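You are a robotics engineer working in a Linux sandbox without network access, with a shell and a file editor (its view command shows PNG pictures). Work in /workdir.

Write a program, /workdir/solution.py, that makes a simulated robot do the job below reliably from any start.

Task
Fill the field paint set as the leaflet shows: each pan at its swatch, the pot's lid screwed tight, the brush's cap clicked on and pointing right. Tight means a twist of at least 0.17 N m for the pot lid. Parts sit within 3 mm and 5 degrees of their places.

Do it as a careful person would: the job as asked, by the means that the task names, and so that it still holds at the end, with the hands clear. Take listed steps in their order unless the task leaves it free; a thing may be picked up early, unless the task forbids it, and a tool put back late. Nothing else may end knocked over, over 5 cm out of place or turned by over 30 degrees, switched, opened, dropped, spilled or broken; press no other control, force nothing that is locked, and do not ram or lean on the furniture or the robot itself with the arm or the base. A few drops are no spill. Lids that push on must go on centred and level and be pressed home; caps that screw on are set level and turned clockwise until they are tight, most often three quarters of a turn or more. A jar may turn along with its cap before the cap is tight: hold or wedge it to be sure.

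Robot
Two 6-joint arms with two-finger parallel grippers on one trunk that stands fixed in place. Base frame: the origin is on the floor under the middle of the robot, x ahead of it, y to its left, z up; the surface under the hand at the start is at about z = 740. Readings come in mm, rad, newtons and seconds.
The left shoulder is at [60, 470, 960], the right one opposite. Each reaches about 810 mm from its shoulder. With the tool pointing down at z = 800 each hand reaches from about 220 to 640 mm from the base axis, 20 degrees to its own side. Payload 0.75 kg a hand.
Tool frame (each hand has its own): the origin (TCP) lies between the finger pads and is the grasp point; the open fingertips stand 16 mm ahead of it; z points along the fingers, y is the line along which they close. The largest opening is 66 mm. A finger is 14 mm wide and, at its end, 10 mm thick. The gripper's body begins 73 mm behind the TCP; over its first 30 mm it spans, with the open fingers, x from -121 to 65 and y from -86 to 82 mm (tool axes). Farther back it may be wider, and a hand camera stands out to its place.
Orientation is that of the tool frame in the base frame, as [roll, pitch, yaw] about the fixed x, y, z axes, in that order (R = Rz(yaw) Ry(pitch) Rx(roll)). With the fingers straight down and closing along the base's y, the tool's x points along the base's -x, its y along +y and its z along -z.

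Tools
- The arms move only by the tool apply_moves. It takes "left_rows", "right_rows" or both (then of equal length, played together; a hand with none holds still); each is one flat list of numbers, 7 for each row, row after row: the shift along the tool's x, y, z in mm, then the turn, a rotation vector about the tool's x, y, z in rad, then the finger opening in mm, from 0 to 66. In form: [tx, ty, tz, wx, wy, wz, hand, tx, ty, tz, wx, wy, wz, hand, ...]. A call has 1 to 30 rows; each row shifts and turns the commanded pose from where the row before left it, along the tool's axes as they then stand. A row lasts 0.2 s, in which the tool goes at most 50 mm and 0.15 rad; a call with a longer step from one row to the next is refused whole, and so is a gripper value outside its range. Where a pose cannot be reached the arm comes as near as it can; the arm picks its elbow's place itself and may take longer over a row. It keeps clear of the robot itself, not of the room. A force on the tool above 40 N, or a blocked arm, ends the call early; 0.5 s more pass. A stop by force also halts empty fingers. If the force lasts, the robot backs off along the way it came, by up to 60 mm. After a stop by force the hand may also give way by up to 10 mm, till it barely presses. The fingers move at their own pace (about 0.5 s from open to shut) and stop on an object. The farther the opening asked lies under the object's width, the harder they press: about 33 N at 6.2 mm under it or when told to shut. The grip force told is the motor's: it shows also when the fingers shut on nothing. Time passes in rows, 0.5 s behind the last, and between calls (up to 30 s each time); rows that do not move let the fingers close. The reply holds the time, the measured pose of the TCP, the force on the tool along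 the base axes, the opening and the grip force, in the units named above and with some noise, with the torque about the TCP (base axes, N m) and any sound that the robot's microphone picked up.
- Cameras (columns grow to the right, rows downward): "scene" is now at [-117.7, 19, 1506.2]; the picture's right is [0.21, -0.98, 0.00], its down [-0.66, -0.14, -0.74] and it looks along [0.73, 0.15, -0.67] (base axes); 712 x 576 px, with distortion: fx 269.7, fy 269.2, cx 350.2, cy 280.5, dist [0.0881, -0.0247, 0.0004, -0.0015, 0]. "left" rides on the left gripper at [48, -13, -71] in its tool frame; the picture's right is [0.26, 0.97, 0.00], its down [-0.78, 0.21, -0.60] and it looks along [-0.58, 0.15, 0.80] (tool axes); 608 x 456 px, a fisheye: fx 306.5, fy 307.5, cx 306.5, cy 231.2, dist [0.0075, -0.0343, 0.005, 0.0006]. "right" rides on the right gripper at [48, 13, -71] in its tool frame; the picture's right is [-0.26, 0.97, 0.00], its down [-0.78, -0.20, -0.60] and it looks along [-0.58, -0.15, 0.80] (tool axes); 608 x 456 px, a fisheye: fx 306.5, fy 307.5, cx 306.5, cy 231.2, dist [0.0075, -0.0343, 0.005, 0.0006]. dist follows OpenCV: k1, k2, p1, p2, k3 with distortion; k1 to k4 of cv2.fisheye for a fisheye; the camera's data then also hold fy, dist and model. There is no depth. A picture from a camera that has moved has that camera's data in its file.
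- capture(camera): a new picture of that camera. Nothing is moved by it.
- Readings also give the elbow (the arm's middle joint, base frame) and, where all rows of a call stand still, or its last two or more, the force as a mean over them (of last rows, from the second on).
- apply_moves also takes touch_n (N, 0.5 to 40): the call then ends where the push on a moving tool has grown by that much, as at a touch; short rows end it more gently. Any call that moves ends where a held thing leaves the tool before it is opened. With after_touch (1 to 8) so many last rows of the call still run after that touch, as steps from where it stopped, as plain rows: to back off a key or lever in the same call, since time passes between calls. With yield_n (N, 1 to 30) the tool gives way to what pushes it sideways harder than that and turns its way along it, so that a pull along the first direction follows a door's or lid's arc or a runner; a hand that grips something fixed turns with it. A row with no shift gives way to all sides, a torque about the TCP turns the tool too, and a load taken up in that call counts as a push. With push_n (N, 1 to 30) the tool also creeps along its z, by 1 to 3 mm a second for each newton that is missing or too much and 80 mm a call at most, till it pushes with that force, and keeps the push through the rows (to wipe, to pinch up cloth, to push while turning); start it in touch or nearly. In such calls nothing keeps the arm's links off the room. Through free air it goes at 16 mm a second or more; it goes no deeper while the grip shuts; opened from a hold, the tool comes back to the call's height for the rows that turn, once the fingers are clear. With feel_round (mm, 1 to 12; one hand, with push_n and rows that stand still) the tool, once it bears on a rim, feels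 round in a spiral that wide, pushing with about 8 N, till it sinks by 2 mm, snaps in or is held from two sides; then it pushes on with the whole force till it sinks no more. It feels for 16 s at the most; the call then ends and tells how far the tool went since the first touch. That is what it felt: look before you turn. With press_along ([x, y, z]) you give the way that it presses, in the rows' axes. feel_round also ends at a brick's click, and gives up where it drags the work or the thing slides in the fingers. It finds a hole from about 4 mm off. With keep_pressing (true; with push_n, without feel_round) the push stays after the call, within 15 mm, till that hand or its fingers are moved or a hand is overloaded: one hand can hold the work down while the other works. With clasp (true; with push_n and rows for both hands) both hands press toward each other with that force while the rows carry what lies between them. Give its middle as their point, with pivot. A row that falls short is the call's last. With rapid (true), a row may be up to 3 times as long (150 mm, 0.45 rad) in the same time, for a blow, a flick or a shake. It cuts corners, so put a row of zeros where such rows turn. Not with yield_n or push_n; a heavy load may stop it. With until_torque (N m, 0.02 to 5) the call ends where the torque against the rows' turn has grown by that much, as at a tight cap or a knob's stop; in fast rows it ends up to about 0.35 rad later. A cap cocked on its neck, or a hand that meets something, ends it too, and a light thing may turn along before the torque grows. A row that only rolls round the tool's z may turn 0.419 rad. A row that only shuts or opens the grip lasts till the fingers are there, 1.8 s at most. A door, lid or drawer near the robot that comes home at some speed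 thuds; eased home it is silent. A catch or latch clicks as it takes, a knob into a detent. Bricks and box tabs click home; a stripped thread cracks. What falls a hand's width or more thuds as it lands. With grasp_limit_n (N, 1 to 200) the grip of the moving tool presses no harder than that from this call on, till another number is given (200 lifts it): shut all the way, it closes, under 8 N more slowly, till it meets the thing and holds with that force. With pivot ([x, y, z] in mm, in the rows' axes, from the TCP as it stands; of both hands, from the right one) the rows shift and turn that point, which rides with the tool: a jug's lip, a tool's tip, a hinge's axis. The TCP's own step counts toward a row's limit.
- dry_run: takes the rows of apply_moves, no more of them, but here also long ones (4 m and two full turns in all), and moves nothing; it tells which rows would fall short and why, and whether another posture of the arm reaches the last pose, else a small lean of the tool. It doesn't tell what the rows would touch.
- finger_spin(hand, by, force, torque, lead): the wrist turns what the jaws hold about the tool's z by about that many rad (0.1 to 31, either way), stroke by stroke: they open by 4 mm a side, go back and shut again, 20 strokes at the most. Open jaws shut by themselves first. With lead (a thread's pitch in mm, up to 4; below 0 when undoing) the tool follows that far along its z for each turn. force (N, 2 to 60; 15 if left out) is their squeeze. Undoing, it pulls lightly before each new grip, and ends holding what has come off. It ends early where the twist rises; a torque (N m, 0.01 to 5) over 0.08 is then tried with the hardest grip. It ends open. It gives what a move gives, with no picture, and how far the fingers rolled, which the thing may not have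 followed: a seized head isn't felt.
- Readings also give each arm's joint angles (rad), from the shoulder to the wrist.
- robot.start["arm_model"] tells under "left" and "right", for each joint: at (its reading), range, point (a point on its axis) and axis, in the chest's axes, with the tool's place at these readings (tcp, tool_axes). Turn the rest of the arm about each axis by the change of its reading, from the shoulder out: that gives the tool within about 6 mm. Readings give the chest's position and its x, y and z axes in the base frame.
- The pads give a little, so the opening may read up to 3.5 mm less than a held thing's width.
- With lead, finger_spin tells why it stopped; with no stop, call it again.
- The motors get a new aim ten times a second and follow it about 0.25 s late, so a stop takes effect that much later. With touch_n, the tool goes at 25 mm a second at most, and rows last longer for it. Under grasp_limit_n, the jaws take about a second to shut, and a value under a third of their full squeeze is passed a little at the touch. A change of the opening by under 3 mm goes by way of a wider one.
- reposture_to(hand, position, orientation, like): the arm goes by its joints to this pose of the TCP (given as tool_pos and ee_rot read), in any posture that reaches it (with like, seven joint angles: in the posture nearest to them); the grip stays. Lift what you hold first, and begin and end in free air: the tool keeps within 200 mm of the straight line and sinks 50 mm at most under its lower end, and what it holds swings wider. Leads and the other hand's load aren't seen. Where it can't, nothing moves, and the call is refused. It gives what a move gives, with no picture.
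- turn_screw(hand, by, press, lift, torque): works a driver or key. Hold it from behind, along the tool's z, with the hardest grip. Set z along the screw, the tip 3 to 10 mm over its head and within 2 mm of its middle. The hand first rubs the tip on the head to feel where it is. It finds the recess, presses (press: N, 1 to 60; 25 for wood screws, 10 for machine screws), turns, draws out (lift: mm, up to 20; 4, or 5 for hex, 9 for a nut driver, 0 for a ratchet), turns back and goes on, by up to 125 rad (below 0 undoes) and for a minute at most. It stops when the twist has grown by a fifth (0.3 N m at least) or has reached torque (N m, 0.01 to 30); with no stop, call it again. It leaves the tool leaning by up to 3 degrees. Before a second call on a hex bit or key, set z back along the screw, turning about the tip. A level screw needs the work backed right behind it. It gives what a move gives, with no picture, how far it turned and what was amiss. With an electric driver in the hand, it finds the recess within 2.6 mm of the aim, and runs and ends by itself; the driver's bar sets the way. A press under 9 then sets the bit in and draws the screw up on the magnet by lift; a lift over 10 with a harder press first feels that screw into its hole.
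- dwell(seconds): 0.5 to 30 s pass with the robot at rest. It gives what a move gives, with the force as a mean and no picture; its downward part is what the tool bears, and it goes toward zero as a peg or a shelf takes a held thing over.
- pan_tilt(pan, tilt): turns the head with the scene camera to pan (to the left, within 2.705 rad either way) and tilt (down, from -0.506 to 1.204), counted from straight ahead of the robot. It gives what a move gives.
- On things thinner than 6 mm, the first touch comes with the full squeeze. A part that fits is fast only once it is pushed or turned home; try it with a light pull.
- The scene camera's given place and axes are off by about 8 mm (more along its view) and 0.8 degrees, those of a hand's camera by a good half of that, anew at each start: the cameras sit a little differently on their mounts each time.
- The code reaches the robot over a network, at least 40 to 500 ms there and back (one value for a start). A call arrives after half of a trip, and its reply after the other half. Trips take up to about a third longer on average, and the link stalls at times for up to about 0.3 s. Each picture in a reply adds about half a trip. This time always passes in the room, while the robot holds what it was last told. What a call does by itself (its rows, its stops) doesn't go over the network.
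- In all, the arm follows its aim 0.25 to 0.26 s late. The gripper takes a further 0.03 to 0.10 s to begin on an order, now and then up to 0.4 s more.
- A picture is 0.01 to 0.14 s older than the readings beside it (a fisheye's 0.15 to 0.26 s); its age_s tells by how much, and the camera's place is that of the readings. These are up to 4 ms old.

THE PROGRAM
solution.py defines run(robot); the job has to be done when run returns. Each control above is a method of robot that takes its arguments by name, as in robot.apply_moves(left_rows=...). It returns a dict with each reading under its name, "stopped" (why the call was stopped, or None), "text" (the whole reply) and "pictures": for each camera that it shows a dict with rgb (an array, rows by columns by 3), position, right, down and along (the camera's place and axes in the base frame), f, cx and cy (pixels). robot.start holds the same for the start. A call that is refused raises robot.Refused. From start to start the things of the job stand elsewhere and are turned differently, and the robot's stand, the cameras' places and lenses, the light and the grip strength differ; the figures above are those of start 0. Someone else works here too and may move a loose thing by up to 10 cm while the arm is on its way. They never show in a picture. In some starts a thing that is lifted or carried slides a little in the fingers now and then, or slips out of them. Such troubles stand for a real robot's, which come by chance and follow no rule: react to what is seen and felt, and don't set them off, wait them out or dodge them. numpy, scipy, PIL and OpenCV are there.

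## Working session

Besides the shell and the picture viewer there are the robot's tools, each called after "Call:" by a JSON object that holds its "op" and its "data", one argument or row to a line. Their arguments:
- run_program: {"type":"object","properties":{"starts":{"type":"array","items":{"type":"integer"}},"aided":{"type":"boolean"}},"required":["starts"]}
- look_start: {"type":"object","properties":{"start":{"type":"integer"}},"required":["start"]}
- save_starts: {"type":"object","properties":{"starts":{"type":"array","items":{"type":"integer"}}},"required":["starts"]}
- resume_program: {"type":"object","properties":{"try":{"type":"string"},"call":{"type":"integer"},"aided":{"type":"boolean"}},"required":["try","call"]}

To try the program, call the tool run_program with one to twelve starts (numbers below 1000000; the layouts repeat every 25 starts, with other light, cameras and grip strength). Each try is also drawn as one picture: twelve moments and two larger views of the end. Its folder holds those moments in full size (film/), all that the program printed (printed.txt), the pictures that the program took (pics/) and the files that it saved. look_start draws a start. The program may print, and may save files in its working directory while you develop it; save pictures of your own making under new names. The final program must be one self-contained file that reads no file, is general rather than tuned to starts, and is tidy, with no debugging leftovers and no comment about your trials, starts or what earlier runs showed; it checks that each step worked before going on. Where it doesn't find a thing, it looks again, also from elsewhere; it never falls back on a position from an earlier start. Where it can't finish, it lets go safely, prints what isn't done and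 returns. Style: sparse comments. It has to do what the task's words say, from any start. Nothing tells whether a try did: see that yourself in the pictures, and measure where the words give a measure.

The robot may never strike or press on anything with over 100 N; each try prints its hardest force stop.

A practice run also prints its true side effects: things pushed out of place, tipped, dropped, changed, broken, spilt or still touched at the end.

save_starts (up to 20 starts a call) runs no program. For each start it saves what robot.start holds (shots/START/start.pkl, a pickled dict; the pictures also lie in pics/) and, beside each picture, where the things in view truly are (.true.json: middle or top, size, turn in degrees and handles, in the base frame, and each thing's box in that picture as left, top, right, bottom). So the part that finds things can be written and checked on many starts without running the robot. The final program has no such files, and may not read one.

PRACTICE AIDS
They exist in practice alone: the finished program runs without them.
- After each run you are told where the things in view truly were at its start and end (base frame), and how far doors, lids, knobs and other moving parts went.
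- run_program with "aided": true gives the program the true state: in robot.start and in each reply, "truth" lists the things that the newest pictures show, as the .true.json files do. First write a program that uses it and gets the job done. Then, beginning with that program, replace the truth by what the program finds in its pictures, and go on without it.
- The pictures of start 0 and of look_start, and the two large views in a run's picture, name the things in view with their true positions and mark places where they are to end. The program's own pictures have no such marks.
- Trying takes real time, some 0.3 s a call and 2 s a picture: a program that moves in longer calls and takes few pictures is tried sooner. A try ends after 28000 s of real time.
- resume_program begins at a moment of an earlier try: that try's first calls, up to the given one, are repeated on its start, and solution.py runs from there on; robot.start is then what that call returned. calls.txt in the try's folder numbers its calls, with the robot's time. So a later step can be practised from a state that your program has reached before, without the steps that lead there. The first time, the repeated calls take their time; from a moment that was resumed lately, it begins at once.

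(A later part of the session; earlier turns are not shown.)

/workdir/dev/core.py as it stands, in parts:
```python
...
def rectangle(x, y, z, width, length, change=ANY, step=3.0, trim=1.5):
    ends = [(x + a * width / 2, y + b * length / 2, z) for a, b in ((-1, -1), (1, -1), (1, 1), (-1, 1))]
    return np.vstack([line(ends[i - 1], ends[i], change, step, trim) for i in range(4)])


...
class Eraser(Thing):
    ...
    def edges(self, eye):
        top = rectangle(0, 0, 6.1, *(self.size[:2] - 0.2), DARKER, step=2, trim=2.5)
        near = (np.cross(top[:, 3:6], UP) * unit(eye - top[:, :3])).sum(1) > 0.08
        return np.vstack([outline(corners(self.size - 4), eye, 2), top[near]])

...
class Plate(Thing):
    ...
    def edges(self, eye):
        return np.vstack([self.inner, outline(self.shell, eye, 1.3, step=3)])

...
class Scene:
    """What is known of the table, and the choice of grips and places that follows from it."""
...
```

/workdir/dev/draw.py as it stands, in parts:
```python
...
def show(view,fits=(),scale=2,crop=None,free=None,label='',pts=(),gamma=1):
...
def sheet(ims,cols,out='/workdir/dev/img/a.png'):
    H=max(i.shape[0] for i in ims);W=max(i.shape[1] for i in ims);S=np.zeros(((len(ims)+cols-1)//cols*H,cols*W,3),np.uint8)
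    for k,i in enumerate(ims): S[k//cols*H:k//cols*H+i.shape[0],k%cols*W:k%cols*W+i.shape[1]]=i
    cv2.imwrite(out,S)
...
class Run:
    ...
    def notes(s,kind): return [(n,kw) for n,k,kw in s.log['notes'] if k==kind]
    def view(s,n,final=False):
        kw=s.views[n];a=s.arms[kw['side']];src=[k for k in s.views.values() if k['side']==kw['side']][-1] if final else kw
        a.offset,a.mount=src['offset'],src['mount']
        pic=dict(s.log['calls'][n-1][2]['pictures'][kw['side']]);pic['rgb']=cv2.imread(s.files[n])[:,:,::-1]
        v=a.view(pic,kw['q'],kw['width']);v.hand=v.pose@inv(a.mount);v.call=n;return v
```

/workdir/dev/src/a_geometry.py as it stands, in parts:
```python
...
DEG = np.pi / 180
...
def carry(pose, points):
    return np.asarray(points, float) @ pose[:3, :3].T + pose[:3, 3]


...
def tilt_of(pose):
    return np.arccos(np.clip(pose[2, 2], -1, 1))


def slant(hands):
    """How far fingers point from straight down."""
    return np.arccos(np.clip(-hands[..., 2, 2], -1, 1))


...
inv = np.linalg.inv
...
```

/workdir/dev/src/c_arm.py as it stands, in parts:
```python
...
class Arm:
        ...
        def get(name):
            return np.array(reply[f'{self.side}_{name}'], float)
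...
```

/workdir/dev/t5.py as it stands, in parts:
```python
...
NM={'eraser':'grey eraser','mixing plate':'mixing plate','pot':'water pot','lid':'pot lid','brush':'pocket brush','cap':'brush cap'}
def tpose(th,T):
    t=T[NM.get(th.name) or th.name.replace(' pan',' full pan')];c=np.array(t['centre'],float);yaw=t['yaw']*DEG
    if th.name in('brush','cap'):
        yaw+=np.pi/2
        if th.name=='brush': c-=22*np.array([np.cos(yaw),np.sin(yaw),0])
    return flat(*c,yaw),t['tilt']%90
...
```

```bash
cd /workdir/runs; cat 015_start8/log.txt | cut -c1-150 | sed -n '/== blue/,/== teal/p;/== brush/,$p'; grep -h "sits\|TROUBLE" 015_start*/log.txt
```

```text
131  320s == blue pan
131  320s   plan blue pan right 7.81 lean 8.00 skew 0.00 None
133  326s     spot blue pan [ 537.84 -214.89  756.73] 90.88 0.11 1.00 1.00
133  326s   plan blue pan right 4.39 lean 8.00 skew 0.00 None
136  331s     at grip [-1.08  0.17  1.92] -2.05 [ 2.7  1.5 -0.5]
137  333s     width 28.70 30.00
139  338s     held [ 0.89 -0.11  0.28] [0.52 1.42 0.07] 0.87 1.00 139
141  347s     held [-1.23  0.09 -0.11] [-0.72 -6.02 -0.26] 0.98 1.00 141
141  347s     base [342.13 -57.98 768.73] -89.70 0.29 0.96 226
142  349s     aim [0.99 0.21 1.47] [0.03 0.02 0.21]
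143  351s     dip [2.56 1.18 2.66] [1.4 1.4 1. ]
144  354s     slide [1.33 0.4  4.75] [-5.5 -6.5  2.9]
148  362s     base [349.62 -56.57 768.79] -88.63 0.34 0.92 316
148  362s   sits blue pan [0.64 0.99 0.62] [-0.69 -0.19  2.05] 0.67 1.00 148
148  362s == blue pan True
148  362s == teal pan
323  822s == brush
323  822s   seek brush
326  830s     base [349.59 -54.8  767.39] -88.54 0.68 0.96 187
326  832s   plan brush left 4.33 lean 8.00 skew 0.00 None
328  837s     spot brush [304.82 101.88 764.43] 0.22 0.08 0.93 1.00
328  837s   plan brush left 2.19 lean 8.00 skew 0.00 None
331  841s     at grip [-0.07 -0.27  0.06] -0.05 [ 0.9 -1.7  1.3]
332  842s     width 10.40 11.40
334  847s     held [ 0.74 -0.36 -2.1 ] [-0.22  1.55 -0.12] 0.97 0.47 334
336  854s     held [-0.53  0.55  2.87] [-0.27  0.71 -0.23] 0.85 0.50 336
342  873s     base [350.01 -52.01 768.91] -88.58 0.86 1.00 117
344  880s     held [ 2.37 -0.83 -3.92] [-0.3   7.76 -2.03] 0.86 0.51 344
350  903s     base [349.9  -52.74 768.  ] -88.52 0.73 1.00 117
352  912s     held [1.67 0.38 1.3 ] [-0.25  5.68 -1.2 ] 0.70 0.50 352
358  933s     base [350.29 -52.17 768.91] -88.56 0.99 1.00 116
360  942s     held [ 2.38 -0.98 -4.91] [ 0.15  3.18 -0.58] 0.68 0.50 360
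366  962s     base [350.06 -52.18 768.29] -88.56 0.80 1.00 117
366  962s   TROUBLE there is no room to set the brush down
367  965s   recover there is no room to set the brush down
367  965s   seek brush
369  970s     base [349.95 -52.62 767.93] -88.52 0.69 1.00 117
369  971s   plan brush left 3.68 lean 8.00 skew 0.00 None
371  975s     spot brush [496.78 102.92 757.85] -39.73 0.79 0.95 1.00
371  976s   plan brush left 2.60 lean 8.00 skew 0.00 None
374  980s     at grip [-0.09 -0.82 -1.38] 1.38 [ 1.  -1.6  1.8]
375  982s     width 10.30 11.40
377  986s     held [-0.71 -0.41  0.58] [-0.12  0.82 -0.34] 0.98 0.46 377
379  995s     held [-0.69  0.77  4.53] [ 0.07  3.13 -1.03] 0.86 0.51 379
379  996s     base [362.77 -65.77 763.69] -87.99 1.06 0.77 62
381 1000s     held [0.05 0.06 0.82] [ 0.11  2.84 -0.88] 0.88 0.53 381
381 1000s     base [357.28 -63.05 766.28] -88.54 0.46 0.76 68
382 1004s     aim [ 2.07 -1.82  7.15] [-0.39 -0.29  0.11]
383 1007s     aim [ 1.38 -2.08  6.86] [-0.68 -0.38 -0.14]
384 1009s     aim [ 1.24 -2.54  6.96] [-0.9  -0.22  0.04]
385 1011s     aim [ 1.28 -2.74  6.96] [-0.9  -0.33  0.13]
386 1016s     lay [ 23.72 -70.02   7.77] [ 0.31 -0.8  -0.16]
390 1025s     base [358.01 -62.12 767.72] -87.38 0.10 0.87 62
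390 1025s   sits brush [ 0.41  0.49 -0.91] [ 0.07  1.12 -1.34] 0.43 1.00 390
390 1026s   TROUBLE no way was found to bring the brush to its place
392 1030s   TROUBLE no way was found to bring the brush to its place
392 1030s   TROUBLE no way was found to bring the brush to its place
392 1031s   TROUBLE no way was found to bring the brush to its place
392 1031s   TROUBLE no way was found to bring the brush to its place
392 1031s == brush False
393 1036s end
 62  179s   sits yellow pan [ 0.12 -0.42  0.03] [ 0.01 -0.36  0.02] 1.00 1.00 62
 83  214s   sits orange pan [ 0.01 -0.17 -0.91] [-0.11  0.55  0.35] 1.00 1.00 83
126  294s   sits red pan [-0.37  0.01 -0.4 ] [ 0.31  0.01 -0.25] 1.00 1.00 126
145  334s   sits pink pan [-0.35 -0.01 -0.76] [-0.1  -0.69 -0.09] 1.00 1.00 145
162  368s   sits purple pan [ 0.28 -0.37 -1.31] [ 0.26  1.2  -1.07] 1.00 1.00 162
183  410s   sits blue pan [-0.01 -0.51 -1.57] [ 0.42  1.28 -0.  ] 1.00 1.00 183
202  449s   sits teal pan [-0.19  0.28  0.78] [-0.34  0.05  1.68] 0.50 1.00 202
220  492s   sits teal pan [-0.4  -0.44 -1.05] [-0.48 -0.22  0.07] 1.00 1.00 220
253  572s   sits green pan [ 0.13 -0.19 -1.36] [ 0.15  0.64 -0.17] 1.00 1.00 253
271  611s   sits brown pan [-0.19  0.31 -0.07] [ 0.16 -0.15 -0.11] 1.00 1.00 271
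289  651s   sits eraser [ 0.06  0.2  -0.62] [-0.23  1.66  0.05] 0.99 1.00 289
307  705s   sits mixing plate [0.4  0.51 0.03] [-0.38 -0.27 -0.19] 0.96 1.00 307
327  777s   sits pot [-0.58 -0.26 -1.09] [-0.38 -1.16 -1.15] 0.97 1.00 327
344  824s   TROUBLE there is no room to set the brush down
351  846s   TROUBLE no way was found to bring the brush to its place
351  846s   TROUBLE no way was found to bring the brush to its place
351  847s   TROUBLE no way was found to bring the brush to its place
351  847s   TROUBLE no way was found to bring the brush to its place
351  847s   TROUBLE no way was found to bring the brush to its place
351  848s   TROUBLE no way was found to bring the brush to its place
 58  174s   sits yellow pan [ 0.23 -0.29 -0.02] [ 0.22  0.09 -0.12] 1.00 1.00 58
 75  203s   sits orange pan [ 0.17 -0.07 -0.49] [0.02 0.39 0.07] 1.00 1.00 75
 93  240s   sits red pan [-0.87 -0.52 -0.71] [ 0.05 -1.3   0.  ] 1.00 1.00 93
112  279s   sits pink pan [-0.36  0.23 -0.55] [-0.08  0.21  0.11] 1.00 1.00 112
131  320s   sits purple pan [ 0.27 -0.3  -0.99] [ 0.02 -0.87 -0.11] 1.00 1.00 131
148  362s   sits blue pan [0.64 0.99 0.62] [-0.69 -0.19  2.05] 0.67 1.00 148
185  452s   sits teal pan [ 0.12  0.11 -0.95] [-0.04 -0.54 -1.1 ] 1.00 1.00 185
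217  534s   sits green pan [-0.11  0.21 -0.82] [ 0.18  0.41 -0.05] 1.00 1.00 217
234  571s   sits brown pan [-0.21 -0.24 -1.09] [ 0.07  1.13 -0.17] 1.00 1.00 234
285  716s   sits eraser [ 0.   -0.61 -0.15] [-0.11 -1.05 -0.05] 0.99 1.00 285
305  771s   sits mixing plate [ 0.28  0.37 -0.04] [-0.11 -0.29 -0.16] 0.99 1.00 305
323  822s   sits pot [ 0.17 -0.1   0.04] [ 0.16 -0.42  0.05] 0.99 1.00 323
366  962s   TROUBLE there is no room to set the brush down
390 1025s   sits brush [ 0.41  0.49 -0.91] [ 0.07  1.12 -1.34] 0.43 1.00 390
390 1026s   TROUBLE no way was found to bring the brush to its place
392 1030s   TROUBLE no way was found to bring the brush to its place
392 1030s   TROUBLE no way was found to bring the brush to its place
392 1031s   TROUBLE no way was found to bring the brush to its place
392 1031s   TROUBLE no way was found to bring the brush to its place
```

```bash
cd /workdir/dev; export OMP_NUM_THREADS=1 OPENBLAS_NUM_THREADS=1; cat > tr.py <<'EOF'
import sys
from draw import *
def things(r):
    T=r.get('truth') or [];T=T['things'] if isinstance(T,dict) else T
    return {t['name']:t for t in T}
if __name__=='__main__':
    R=Run(sys.argv[1]);a,b=int(sys.argv[2]),int(sys.argv[3])
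    for n in range(a,b+1):
        name,kw,r,dt=R.log['calls'][n-1];T=things(r)
        side='left' if 'left_rows' in kw or kw.get('camera')=='left' or kw.get('hand')=='left' else 'right'
        s=' | '.join(f"{k.split()[0]} {np.array(t['centre'])} y{t['yaw']:.0f} t{t['tilt']}" for k,t in T.items() if any(w in k for w in sys.argv[4:]))
        print(n,name[:5],side[0],len(kw.get(side+'_rows',[]))//7,r.get(side+'_tool_pos'),r.get(side+'_gripper_width'),r.get(side+'_ft_force'),s,r.get('stopped') or '',r.get('sound') or r.get('sounds') or '')
EOF
python tr.py 015_start8 138 149 blue base; python tr.py 015_start3 193 203 teal base
cat > vv.py <<'EOF'
import sys
from draw import *
ims=[]
for spec in sys.argv[2:]:
    name,calls=spec.split(':');R=Run(name)
    for n in calls.split(','):
        v=R.view(int(n));pts=[]
        for k in('held','sits'):
            for m,kw in R.notes(k):
                if m==int(n):
                    th=[t for t in Scene([]).things if t.name==kw['name']][0];th.pose=kw['pose']
                    e=th.edges(carry(inv(th.pose),v.eye))[:,:3] if hasattr(th,'edges') else rectangle(0,0,6.5,*th.paint)[:,:3]
                    pts.append(carry(th.pose,e))
        ims.append(show(v,scale=float(sys.argv[1]),label=f'{name} {n}',pts=pts,gamma=.8))
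sheet(ims,min(len(ims),int(1900/608/float(sys.argv[1]))))
EOF
python vv.py 1 015_start8:141,148,336,342 015_start3:202,338,340,330,347
```

```text
138 apply r 8 [536.3, -214.6, 795.9] 28.7 [-1.4, -1.0, -2.5] paint [340. -60. 760.] y-90 t0 | blue [ 535. -219.  783.] y91 t0  
139 captu r 0 None None None paint [340. -60. 760.] y-90 t0 | blue [ 535. -219.  783.] y91 t0  
140 apply r 30 [377.7, -85.1, 813.7] 28.7 [3.7, 3.6, -1.2] paint [340. -60. 760.] y-90 t0 | blue [375. -79. 802.] y-89 t10  
141 captu r 0 None None None paint [340. -60. 760.] y-90 t0 | blue [375. -79. 802.] y-89 t10  
142 apply r 7 [376.5, -89.7, 794.5] 28.7 [3.7, 4.4, -0.9] paint [340. -60. 760.] y-90 t0 | blue [374. -82. 783.] y-90 t6  
143 apply r 7 [376.3, -90.3, 788.3] 28.7 [1.4, 1.4, 1.0] paint [340. -60. 760.] y-90 t0 | blue [374. -82. 777.] y-90 t6  
144 apply r 8 [377.4, -88.8, 786.5] 28.7 [-5.5, -6.5, 2.9] paint [341. -59. 760.] y-90 t0 | blue [375. -81. 775.] y-90 t7  
145 apply r 2 [377.6, -87.1, 786.8] 35.8 [-2.0, -3.4, 0.3] paint [348. -58. 760.] y-89 t0 | blue [376. -81. 773.] y-88 t13  
146 apply r 4 [377.3, -87.5, 799.5] 35.8 [-0.1, -1.5, -2.7] paint [348. -58. 760.] y-89 t0 | blue [376. -81. 774.] y-90 t13  
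147 apply r 4 [377.3, -87.6, 819.1] 66.0 [-0.5, -0.4, -2.2] paint [348. -58. 760.] y-89 t0 | blue [376. -81. 774.] y-90 t13  
148 captu r 0 None None None paint [348. -58. 760.] y-89 t0 | blue [376. -81. 774.] y-90 t13  
149 apply r 24 [297.7, -424.7, 944.3] 66.0 [3.4, 1.1, 0.0] paint [348. -58. 760.] y-89 t0 | blue [376. -81. 774.] y-90 t13  
193 apply l 19 [416.1, -55.8, 824.1] 28.9 [-4.7, 6.0, 0.8] paint [384. -22. 760.] y-92 t0 | teal [414. -63. 801.] y88 t7  
194 captu l 0 None None None paint [384. -22. 760.] y-92 t0 | teal [414. -63. 801.] y88 t7  
195 apply l 7 [420.8, -62.2, 804.9] 28.9 [0.0, -0.9, 2.4] paint [384. -22. 760.] y-92 t0 | teal [418. -70. 782.] y88 t10  
196 apply l 4 [420.2, -62.3, 804.3] 28.9 [0.9, -1.1, 1.3] paint [384. -22. 760.] y-92 t0 | teal [417. -70. 782.] y88 t9  
197 apply l 6 [420.0, -61.1, 798.7] 28.9 [0.6, -2.0, 1.3] paint [384. -22. 760.] y-92 t0 | teal [417. -69. 776.] y88 t9  
198 apply l 8 [417.5, -59.3, 799.8] 28.9 [5.8, -6.8, -1.2] paint [383. -22. 760.] y-92 t0 | teal [414. -68. 777.] y88 t10  
199 apply l 2 [417.1, -59.1, 800.0] 36.0 [3.5, -4.0, -0.7] paint [383. -22. 760.] y-92 t0 | teal [416. -69. 773.] y90 t18  
200 apply l 4 [416.2, -58.3, 811.9] 36.0 [0.3, -0.6, -2.5] paint [383. -22. 760.] y-92 t0 | teal [416. -69. 773.] y90 t18  
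201 apply l 4 [415.8, -57.9, 829.8] 66.1 [0.3, -0.8, -1.9] paint [383. -22. 760.] y-92 t0 | teal [416. -69. 773.] y90 t18  
202 captu l 0 None None None paint [383. -22. 760.] y-92 t0 | teal [416. -69. 773.] y90 t18  
203 apply l 24 [300.2, 415.5, 948.0] 66.1 [2.8, -2.4, -0.1] paint [383. -22. 760.] y-92 t0 | teal [416. -69. 773.] y90 t18  
```

View /workdir/dev/img/a.png

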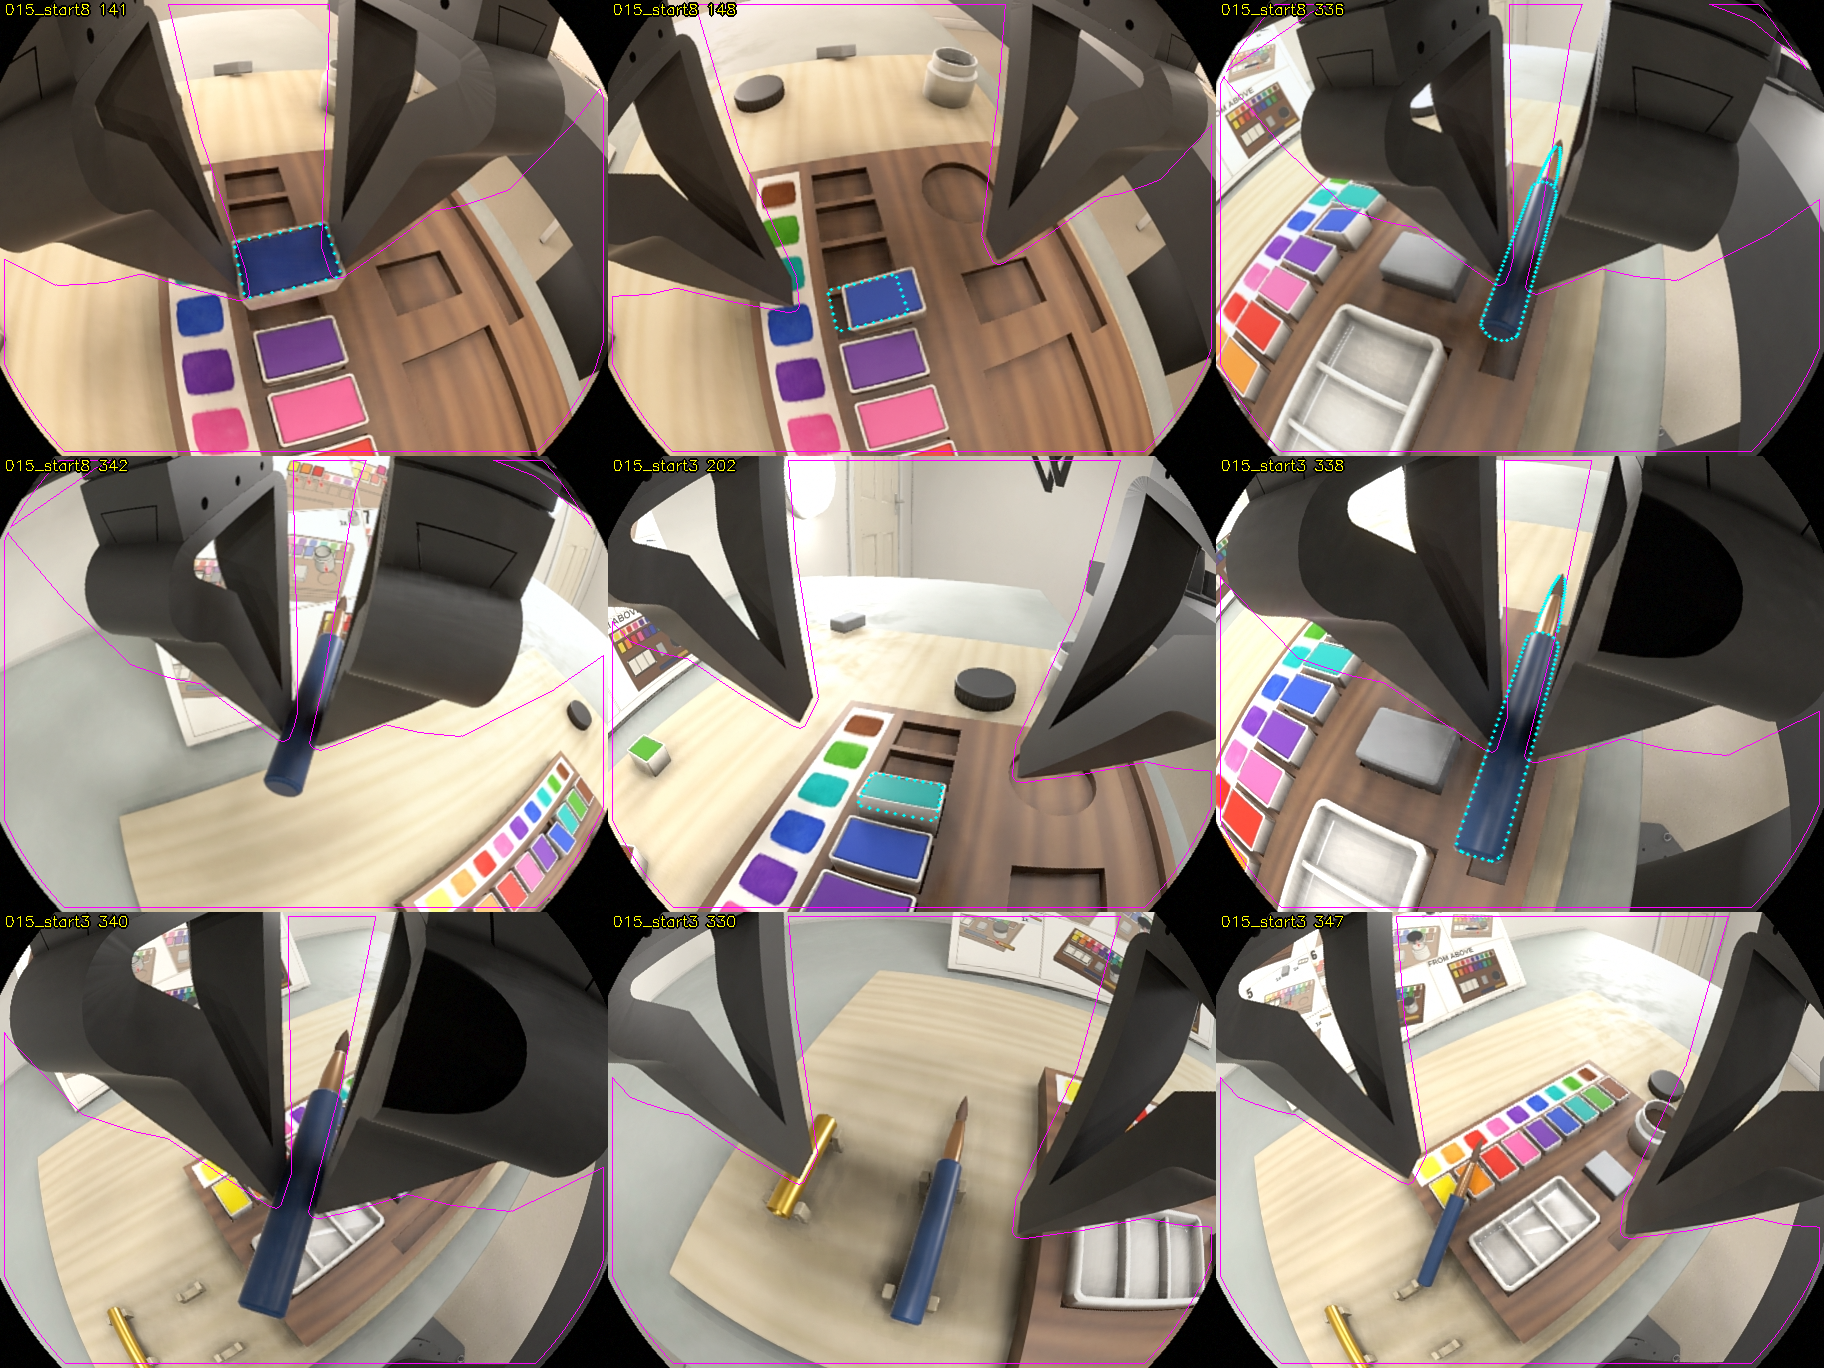

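```bash
cd /workdir/dev; export OMP_NUM_THREADS=1 OPENBLAS_NUM_THREADS=1; cat > t10.py <<'EOF'
from tr import *
from t5 import NM
for name in sys.argv[1:]:
    R=Run(name)
    for n,kw in R.notes('held'):
        v=R.view(n);h=inv(kw['pose'])@v.hand
        T=things(R.log['calls'][n-1][2]);t=T.get(NM.get(kw['name']) or kw['name'].replace(' pan',' full pan'))
        if t: print(n,kw['name'][:6],v.arm.side[0],'tip in thing',h[:3,3],'slant %.1f'%(slant(h)/DEG),'| z err %.1f tilt %.1f true %d'%(kw['pose'][2,3]-t['centre'][2],tilt_of(kw['pose'])/DEG,t['tilt']),'xy',kw['pose'][:2,3]-t['centre'][:2])
EOF
python t10.py 015_start8; grep -h "dip\|slide" ../runs/015_start*/log.txt | cut -c10-
```

```text
48 yellow r tip in thing [ 0.27 -0.44  2.16] slant 22.6 | z err 0.4 tilt 1.6 true 0 xy [3.56 3.52]
50 yellow r tip in thing [ 0.08 -1.33  1.58] slant 23.4 | z err 0.1 tilt 8.5 true 9 xy [2.98 2.9 ]
66 orange r tip in thing [-0.99 -0.07  1.46] slant 14.3 | z err -1.3 tilt 1.3 true 0 xy [1.54 4.97]
68 orange r tip in thing [-1.38  0.08  1.72] slant 12.8 | z err -2.2 tilt 8.8 true 11 xy [1.8  5.21]
84 red pa l tip in thing [1.66 0.12 0.26] slant 30.1 | z err -2.7 tilt 0.8 true 1 xy [3.63 3.64]
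86 red pa l tip in thing [ 0.66  0.2  -0.18] slant 30.6 | z err -1.2 tilt 8.9 true 9 xy [0.65 0.98]
101 pink p r tip in thing [-0.91 -0.21  1.63] slant 6.8 | z err -0.5 tilt 1.8 true 0 xy [2.11 3.73]
103 pink p r tip in thing [-1.87  0.07  2.76] slant 4.9 | z err -2.5 tilt 7.4 true 10 xy [2.16 4.99]
105 pink p r tip in thing [-1.76  0.09  2.52] slant 4.8 | z err -2.5 tilt 9.6 true 12 xy [2.57 4.46]
120 purple r tip in thing [ 1.35 -0.07  1.36] slant 3.4 | z err -1.4 tilt 4.5 true 0 xy [4.69 2.09]
122 purple r tip in thing [ 0.82 -0.01  1.01] slant 5.0 | z err -2.1 tilt 10.8 true 13 xy [2.67 4.69]
124 purple r tip in thing [ 0.27 -0.06  1.3 ] slant 8.8 | z err -2.1 tilt 13.3 true 12 xy [1.9  3.89]
139 blue p r tip in thing [ 0.05  0.11 -1.11] slant 6.7 | z err -1.1 tilt 1.4 true 0 xy [2.48 3.88]
141 blue p r tip in thing [-1.17  0.02 -0.95] slant 12.7 | z err -2.0 tilt 14.5 true 10 xy [1.67 0.6 ]
159 teal p l tip in thing [0.14 0.43 2.11] slant 30.5 | z err -2.5 tilt 0.7 true 1 xy [-0.74  2.83]
175 teal p r tip in thing [1.79 0.   0.44] slant 4.8 | z err -1.6 tilt 2.9 true 0 xy [3.82 5.16]
177 teal p r tip in thing [ 1.97 -0.03  1.06] slant 5.2 | z err -1.6 tilt 9.6 true 12 xy [2.67 4.58]
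193 green  r tip in thing [0.15 0.93 3.01] slant 22.4 | z err -1.5 tilt 1.4 true 0 xy [4.64 5.83]
208 green  r tip in thing [-0.67  0.08  2.04] slant 5.1 | z err -1.4 tilt 2.5 true 0 xy [4.12 5.03]
210 green  r tip in thing [-0.11  0.06  2.15] slant 8.5 | z err -1.5 tilt 12.8 true 12 xy [2.47 3.99]
225 brown  r tip in thing [ 1.2  -0.11  2.54] slant 25.4 | z err -1.1 tilt 1.4 true 1 xy [1.67 4.93]
227 brown  r tip in thing [ 0.84 -0.04  2.78] slant 25.1 | z err -0.8 tilt 9.3 true 8 xy [2.33 5.4 ]
274 eraser r tip in thing [-1.82  0.36  2.83] slant 20.1 | z err -3.0 tilt 26.7 true 22 xy [6.1  5.26]
276 eraser r tip in thing [ 0.12 -0.38 -2.01] slant 13.5 | z err -0.4 tilt 7.9 true 10 xy [1.65 2.87]
278 eraser r tip in thing [ 0.15 -0.45 -2.19] slant 14.2 | z err 0.8 tilt 8.6 true 9 xy [1.76 2.84]
296 mixing l tip in thing [-0.62  0.2  -2.02] slant 0.5 | z err -2.7 tilt 11.7 true 12 xy [-3.48  4.48]
298 mixing l tip in thing [-0.82  0.08 -2.05] slant 0.6 | z err 1.1 tilt 5.8 true 6 xy [1.42 2.13]
314 pot r tip in thing [-0.68 -0.11  2.13] slant 7.7 | z err 0.1 tilt 0.1 true 0 xy [3.83 2.38]
316 pot r tip in thing [-0.57 -0.11  1.92] slant 7.5 | z err 0.5 tilt 5.4 true 6 xy [2.99 2.53]
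334 brush l tip in thing [-8.34  0.36 -4.71] slant 9.6 | z err 1.3 tilt 1.9 true 90 xy [-23.58   2.93]
336 brush l tip in thing [-9.38 -0.17 -1.98] slant 10.3 | z err 0.1 tilt 1.1 true 89 xy [ 2.36 23.64]
344 brush l tip in thing [-5.88  0.5  -4.98] slant 18.1 | z err 2.3 tilt 8.5 true 89 xy [ 1.72 26.83]
352 brush l tip in thing [-4.9   0.06 -3.11] slant 23.8 | z err -3.6 tilt 6.3 true 81 xy [ 3.07 27.71]
360 brush l tip in thing [-0.49  0.74 -6.4 ] slant 27.0 | z err -1.4 tilt 4.1 true 78 xy [ 3.2  30.58]
377 brush l tip in thing [-10.47   0.42  -1.46] slant 9.0 | z err 0.3 tilt 2.0 true 90 xy [-18.23  19.75]
379 brush l tip in thing [-12.1   -0.33   2.82] slant 12.1 | z err -0.9 tilt 3.6 true 89 xy [ 3.07 24.43]
381 brush l tip in thing [-12.27  -0.39   3.63] slant 14.9 | z err -4.7 tilt 3.3 true 86 xy [ 2.83 23.98]
     dip [2.93 1.5  2.43] [0.3 0.6 0.5]
     slide [1.66 0.89 3.73] [-2.5  0.   1.1]
     dip [2.2  2.34 2.91] [-4.9 -7.6  1.2]
     slide [-2.41  1.61  3.14] [ -4.8 -10.2   2.3]
     dip [3.65 2.6  1.3 ] [-3.6  5.3  1.6]
     slide [1.5  0.3  3.99] [ 6.4 -7.3 -1.7]
     dip [2.04 1.95 2.13] [-3.8 -4.5  0.8]
     slide [-0.09  0.6   3.9 ] [-2.2 -5.1  2. ]
     dip [2.02 2.44 1.6 ] [0.6 0.3 1.1]
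     slide [0.62 0.62 3.79] [-0.1 -2.6  1.4]
     dip [2.7  1.94 1.6 ] [0.1 0.9 1.5]
     slide [ 0.2  -0.27  3.44] [-4.7 -4.4  0.1]
     dip [1.81 2.37 2.87] [ 0.6 -2.   1.3]
     slide [ 0.28 -0.29  1.78] [ 5.8 -6.8 -1.2]
     dip [2.43 1.35 2.08] [-0.2 -0.4  1.2]
     slide [ 0.64 -0.61  3.04] [-7.  -7.7  3.3]
     dip [2.34 2.03 1.73] [-2.7 -2.7  0. ]
     slide [-0.61  0.44  3.74] [-2.4 -4.7  0.3]
     dip [2.88 1.92 1.58] [-5.9  6.1  1.4]
     slide [ 0.23 -0.02  3.75] [ 6.5 -9.6 -2.6]
     dip [3.28 2.48 1.9 ] [-0.5  1.2  7.7]
     slide [0.28 0.22 3.22] [ 4.1  6.6 -1.6]
     dip [3.01 1.62 2.37] [ 0.9 -0.7  0.2]
     slide [0.4  0.73 5.13] [-3.7  5.5  0. ]
     dip [1.22 0.   2.84] [-0.6 -0.2  0.4]
     slide [ 0.28 -0.13  3.53] [ 2.4  3.7 -2.2]
     dip [1.95 1.2  2.95] [-1.3 -2.4  0.5]
     slide [0.64 0.37 4.1 ] [-2.3 -9.   1.4]
     dip [1.31 2.43 2.72] [-3.3 -4.5  0.3]
     slide [-1.45  0.51  3.28] [-1.6 -4.3  0.7]
     dip [2.38 3.53 2.73] [-2.9  3.3  1.3]
     slide [2.12 1.4  2.18] [-4.6  2.   2.2]
     dip [1.58 2.35 2.94] [-0.4  1.   1.6]
     slide [0.44 0.62 4.53] [-0.5 -3.6  0.6]
     dip [1.88 1.76 3.11] [0.  1.  1.3]
     slide [0.62 0.27 5.74] [-6.3 -5.5  0.8]
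     dip [2.56 1.18 2.66] [1.4 1.4 1. ]
     slide [1.33 0.4  4.75] [-5.5 -6.5  2.9]
     dip [2.2  1.93 3.36] [2.  1.3 1.6]
     slide [0.04 0.36 5.36] [-4.3 -4.7 -0.2]
     dip [2.05 1.63 2.36] [0.4 0.3 0.8]
     slide [0.84 0.4  3.8 ] [ 2.5 -1.3  2.9]
     dip [2.02 2.78 2.82] [1.1 0.3 1.4]
     slide [-0.44  0.9   5.55] [-3.7 -2.   0.7]
     dip [2.4  2.32 1.58] [1.1 1.1 1.4]
     slide [0.75 0.63 3.79] [-1.1  2.6  2.7]
     dip [2.2  2.49 1.94] [ 0.8 -2.   0.2]
     slide [0.13 0.95 5.04] [-6.1  9.2  2.6]
     dip [2.26 1.65 2.51] [-0.1  0.7  2. ]
     slide [ 0.31 -0.13  2.69] [ 2.2  3.1 -1.7]
```

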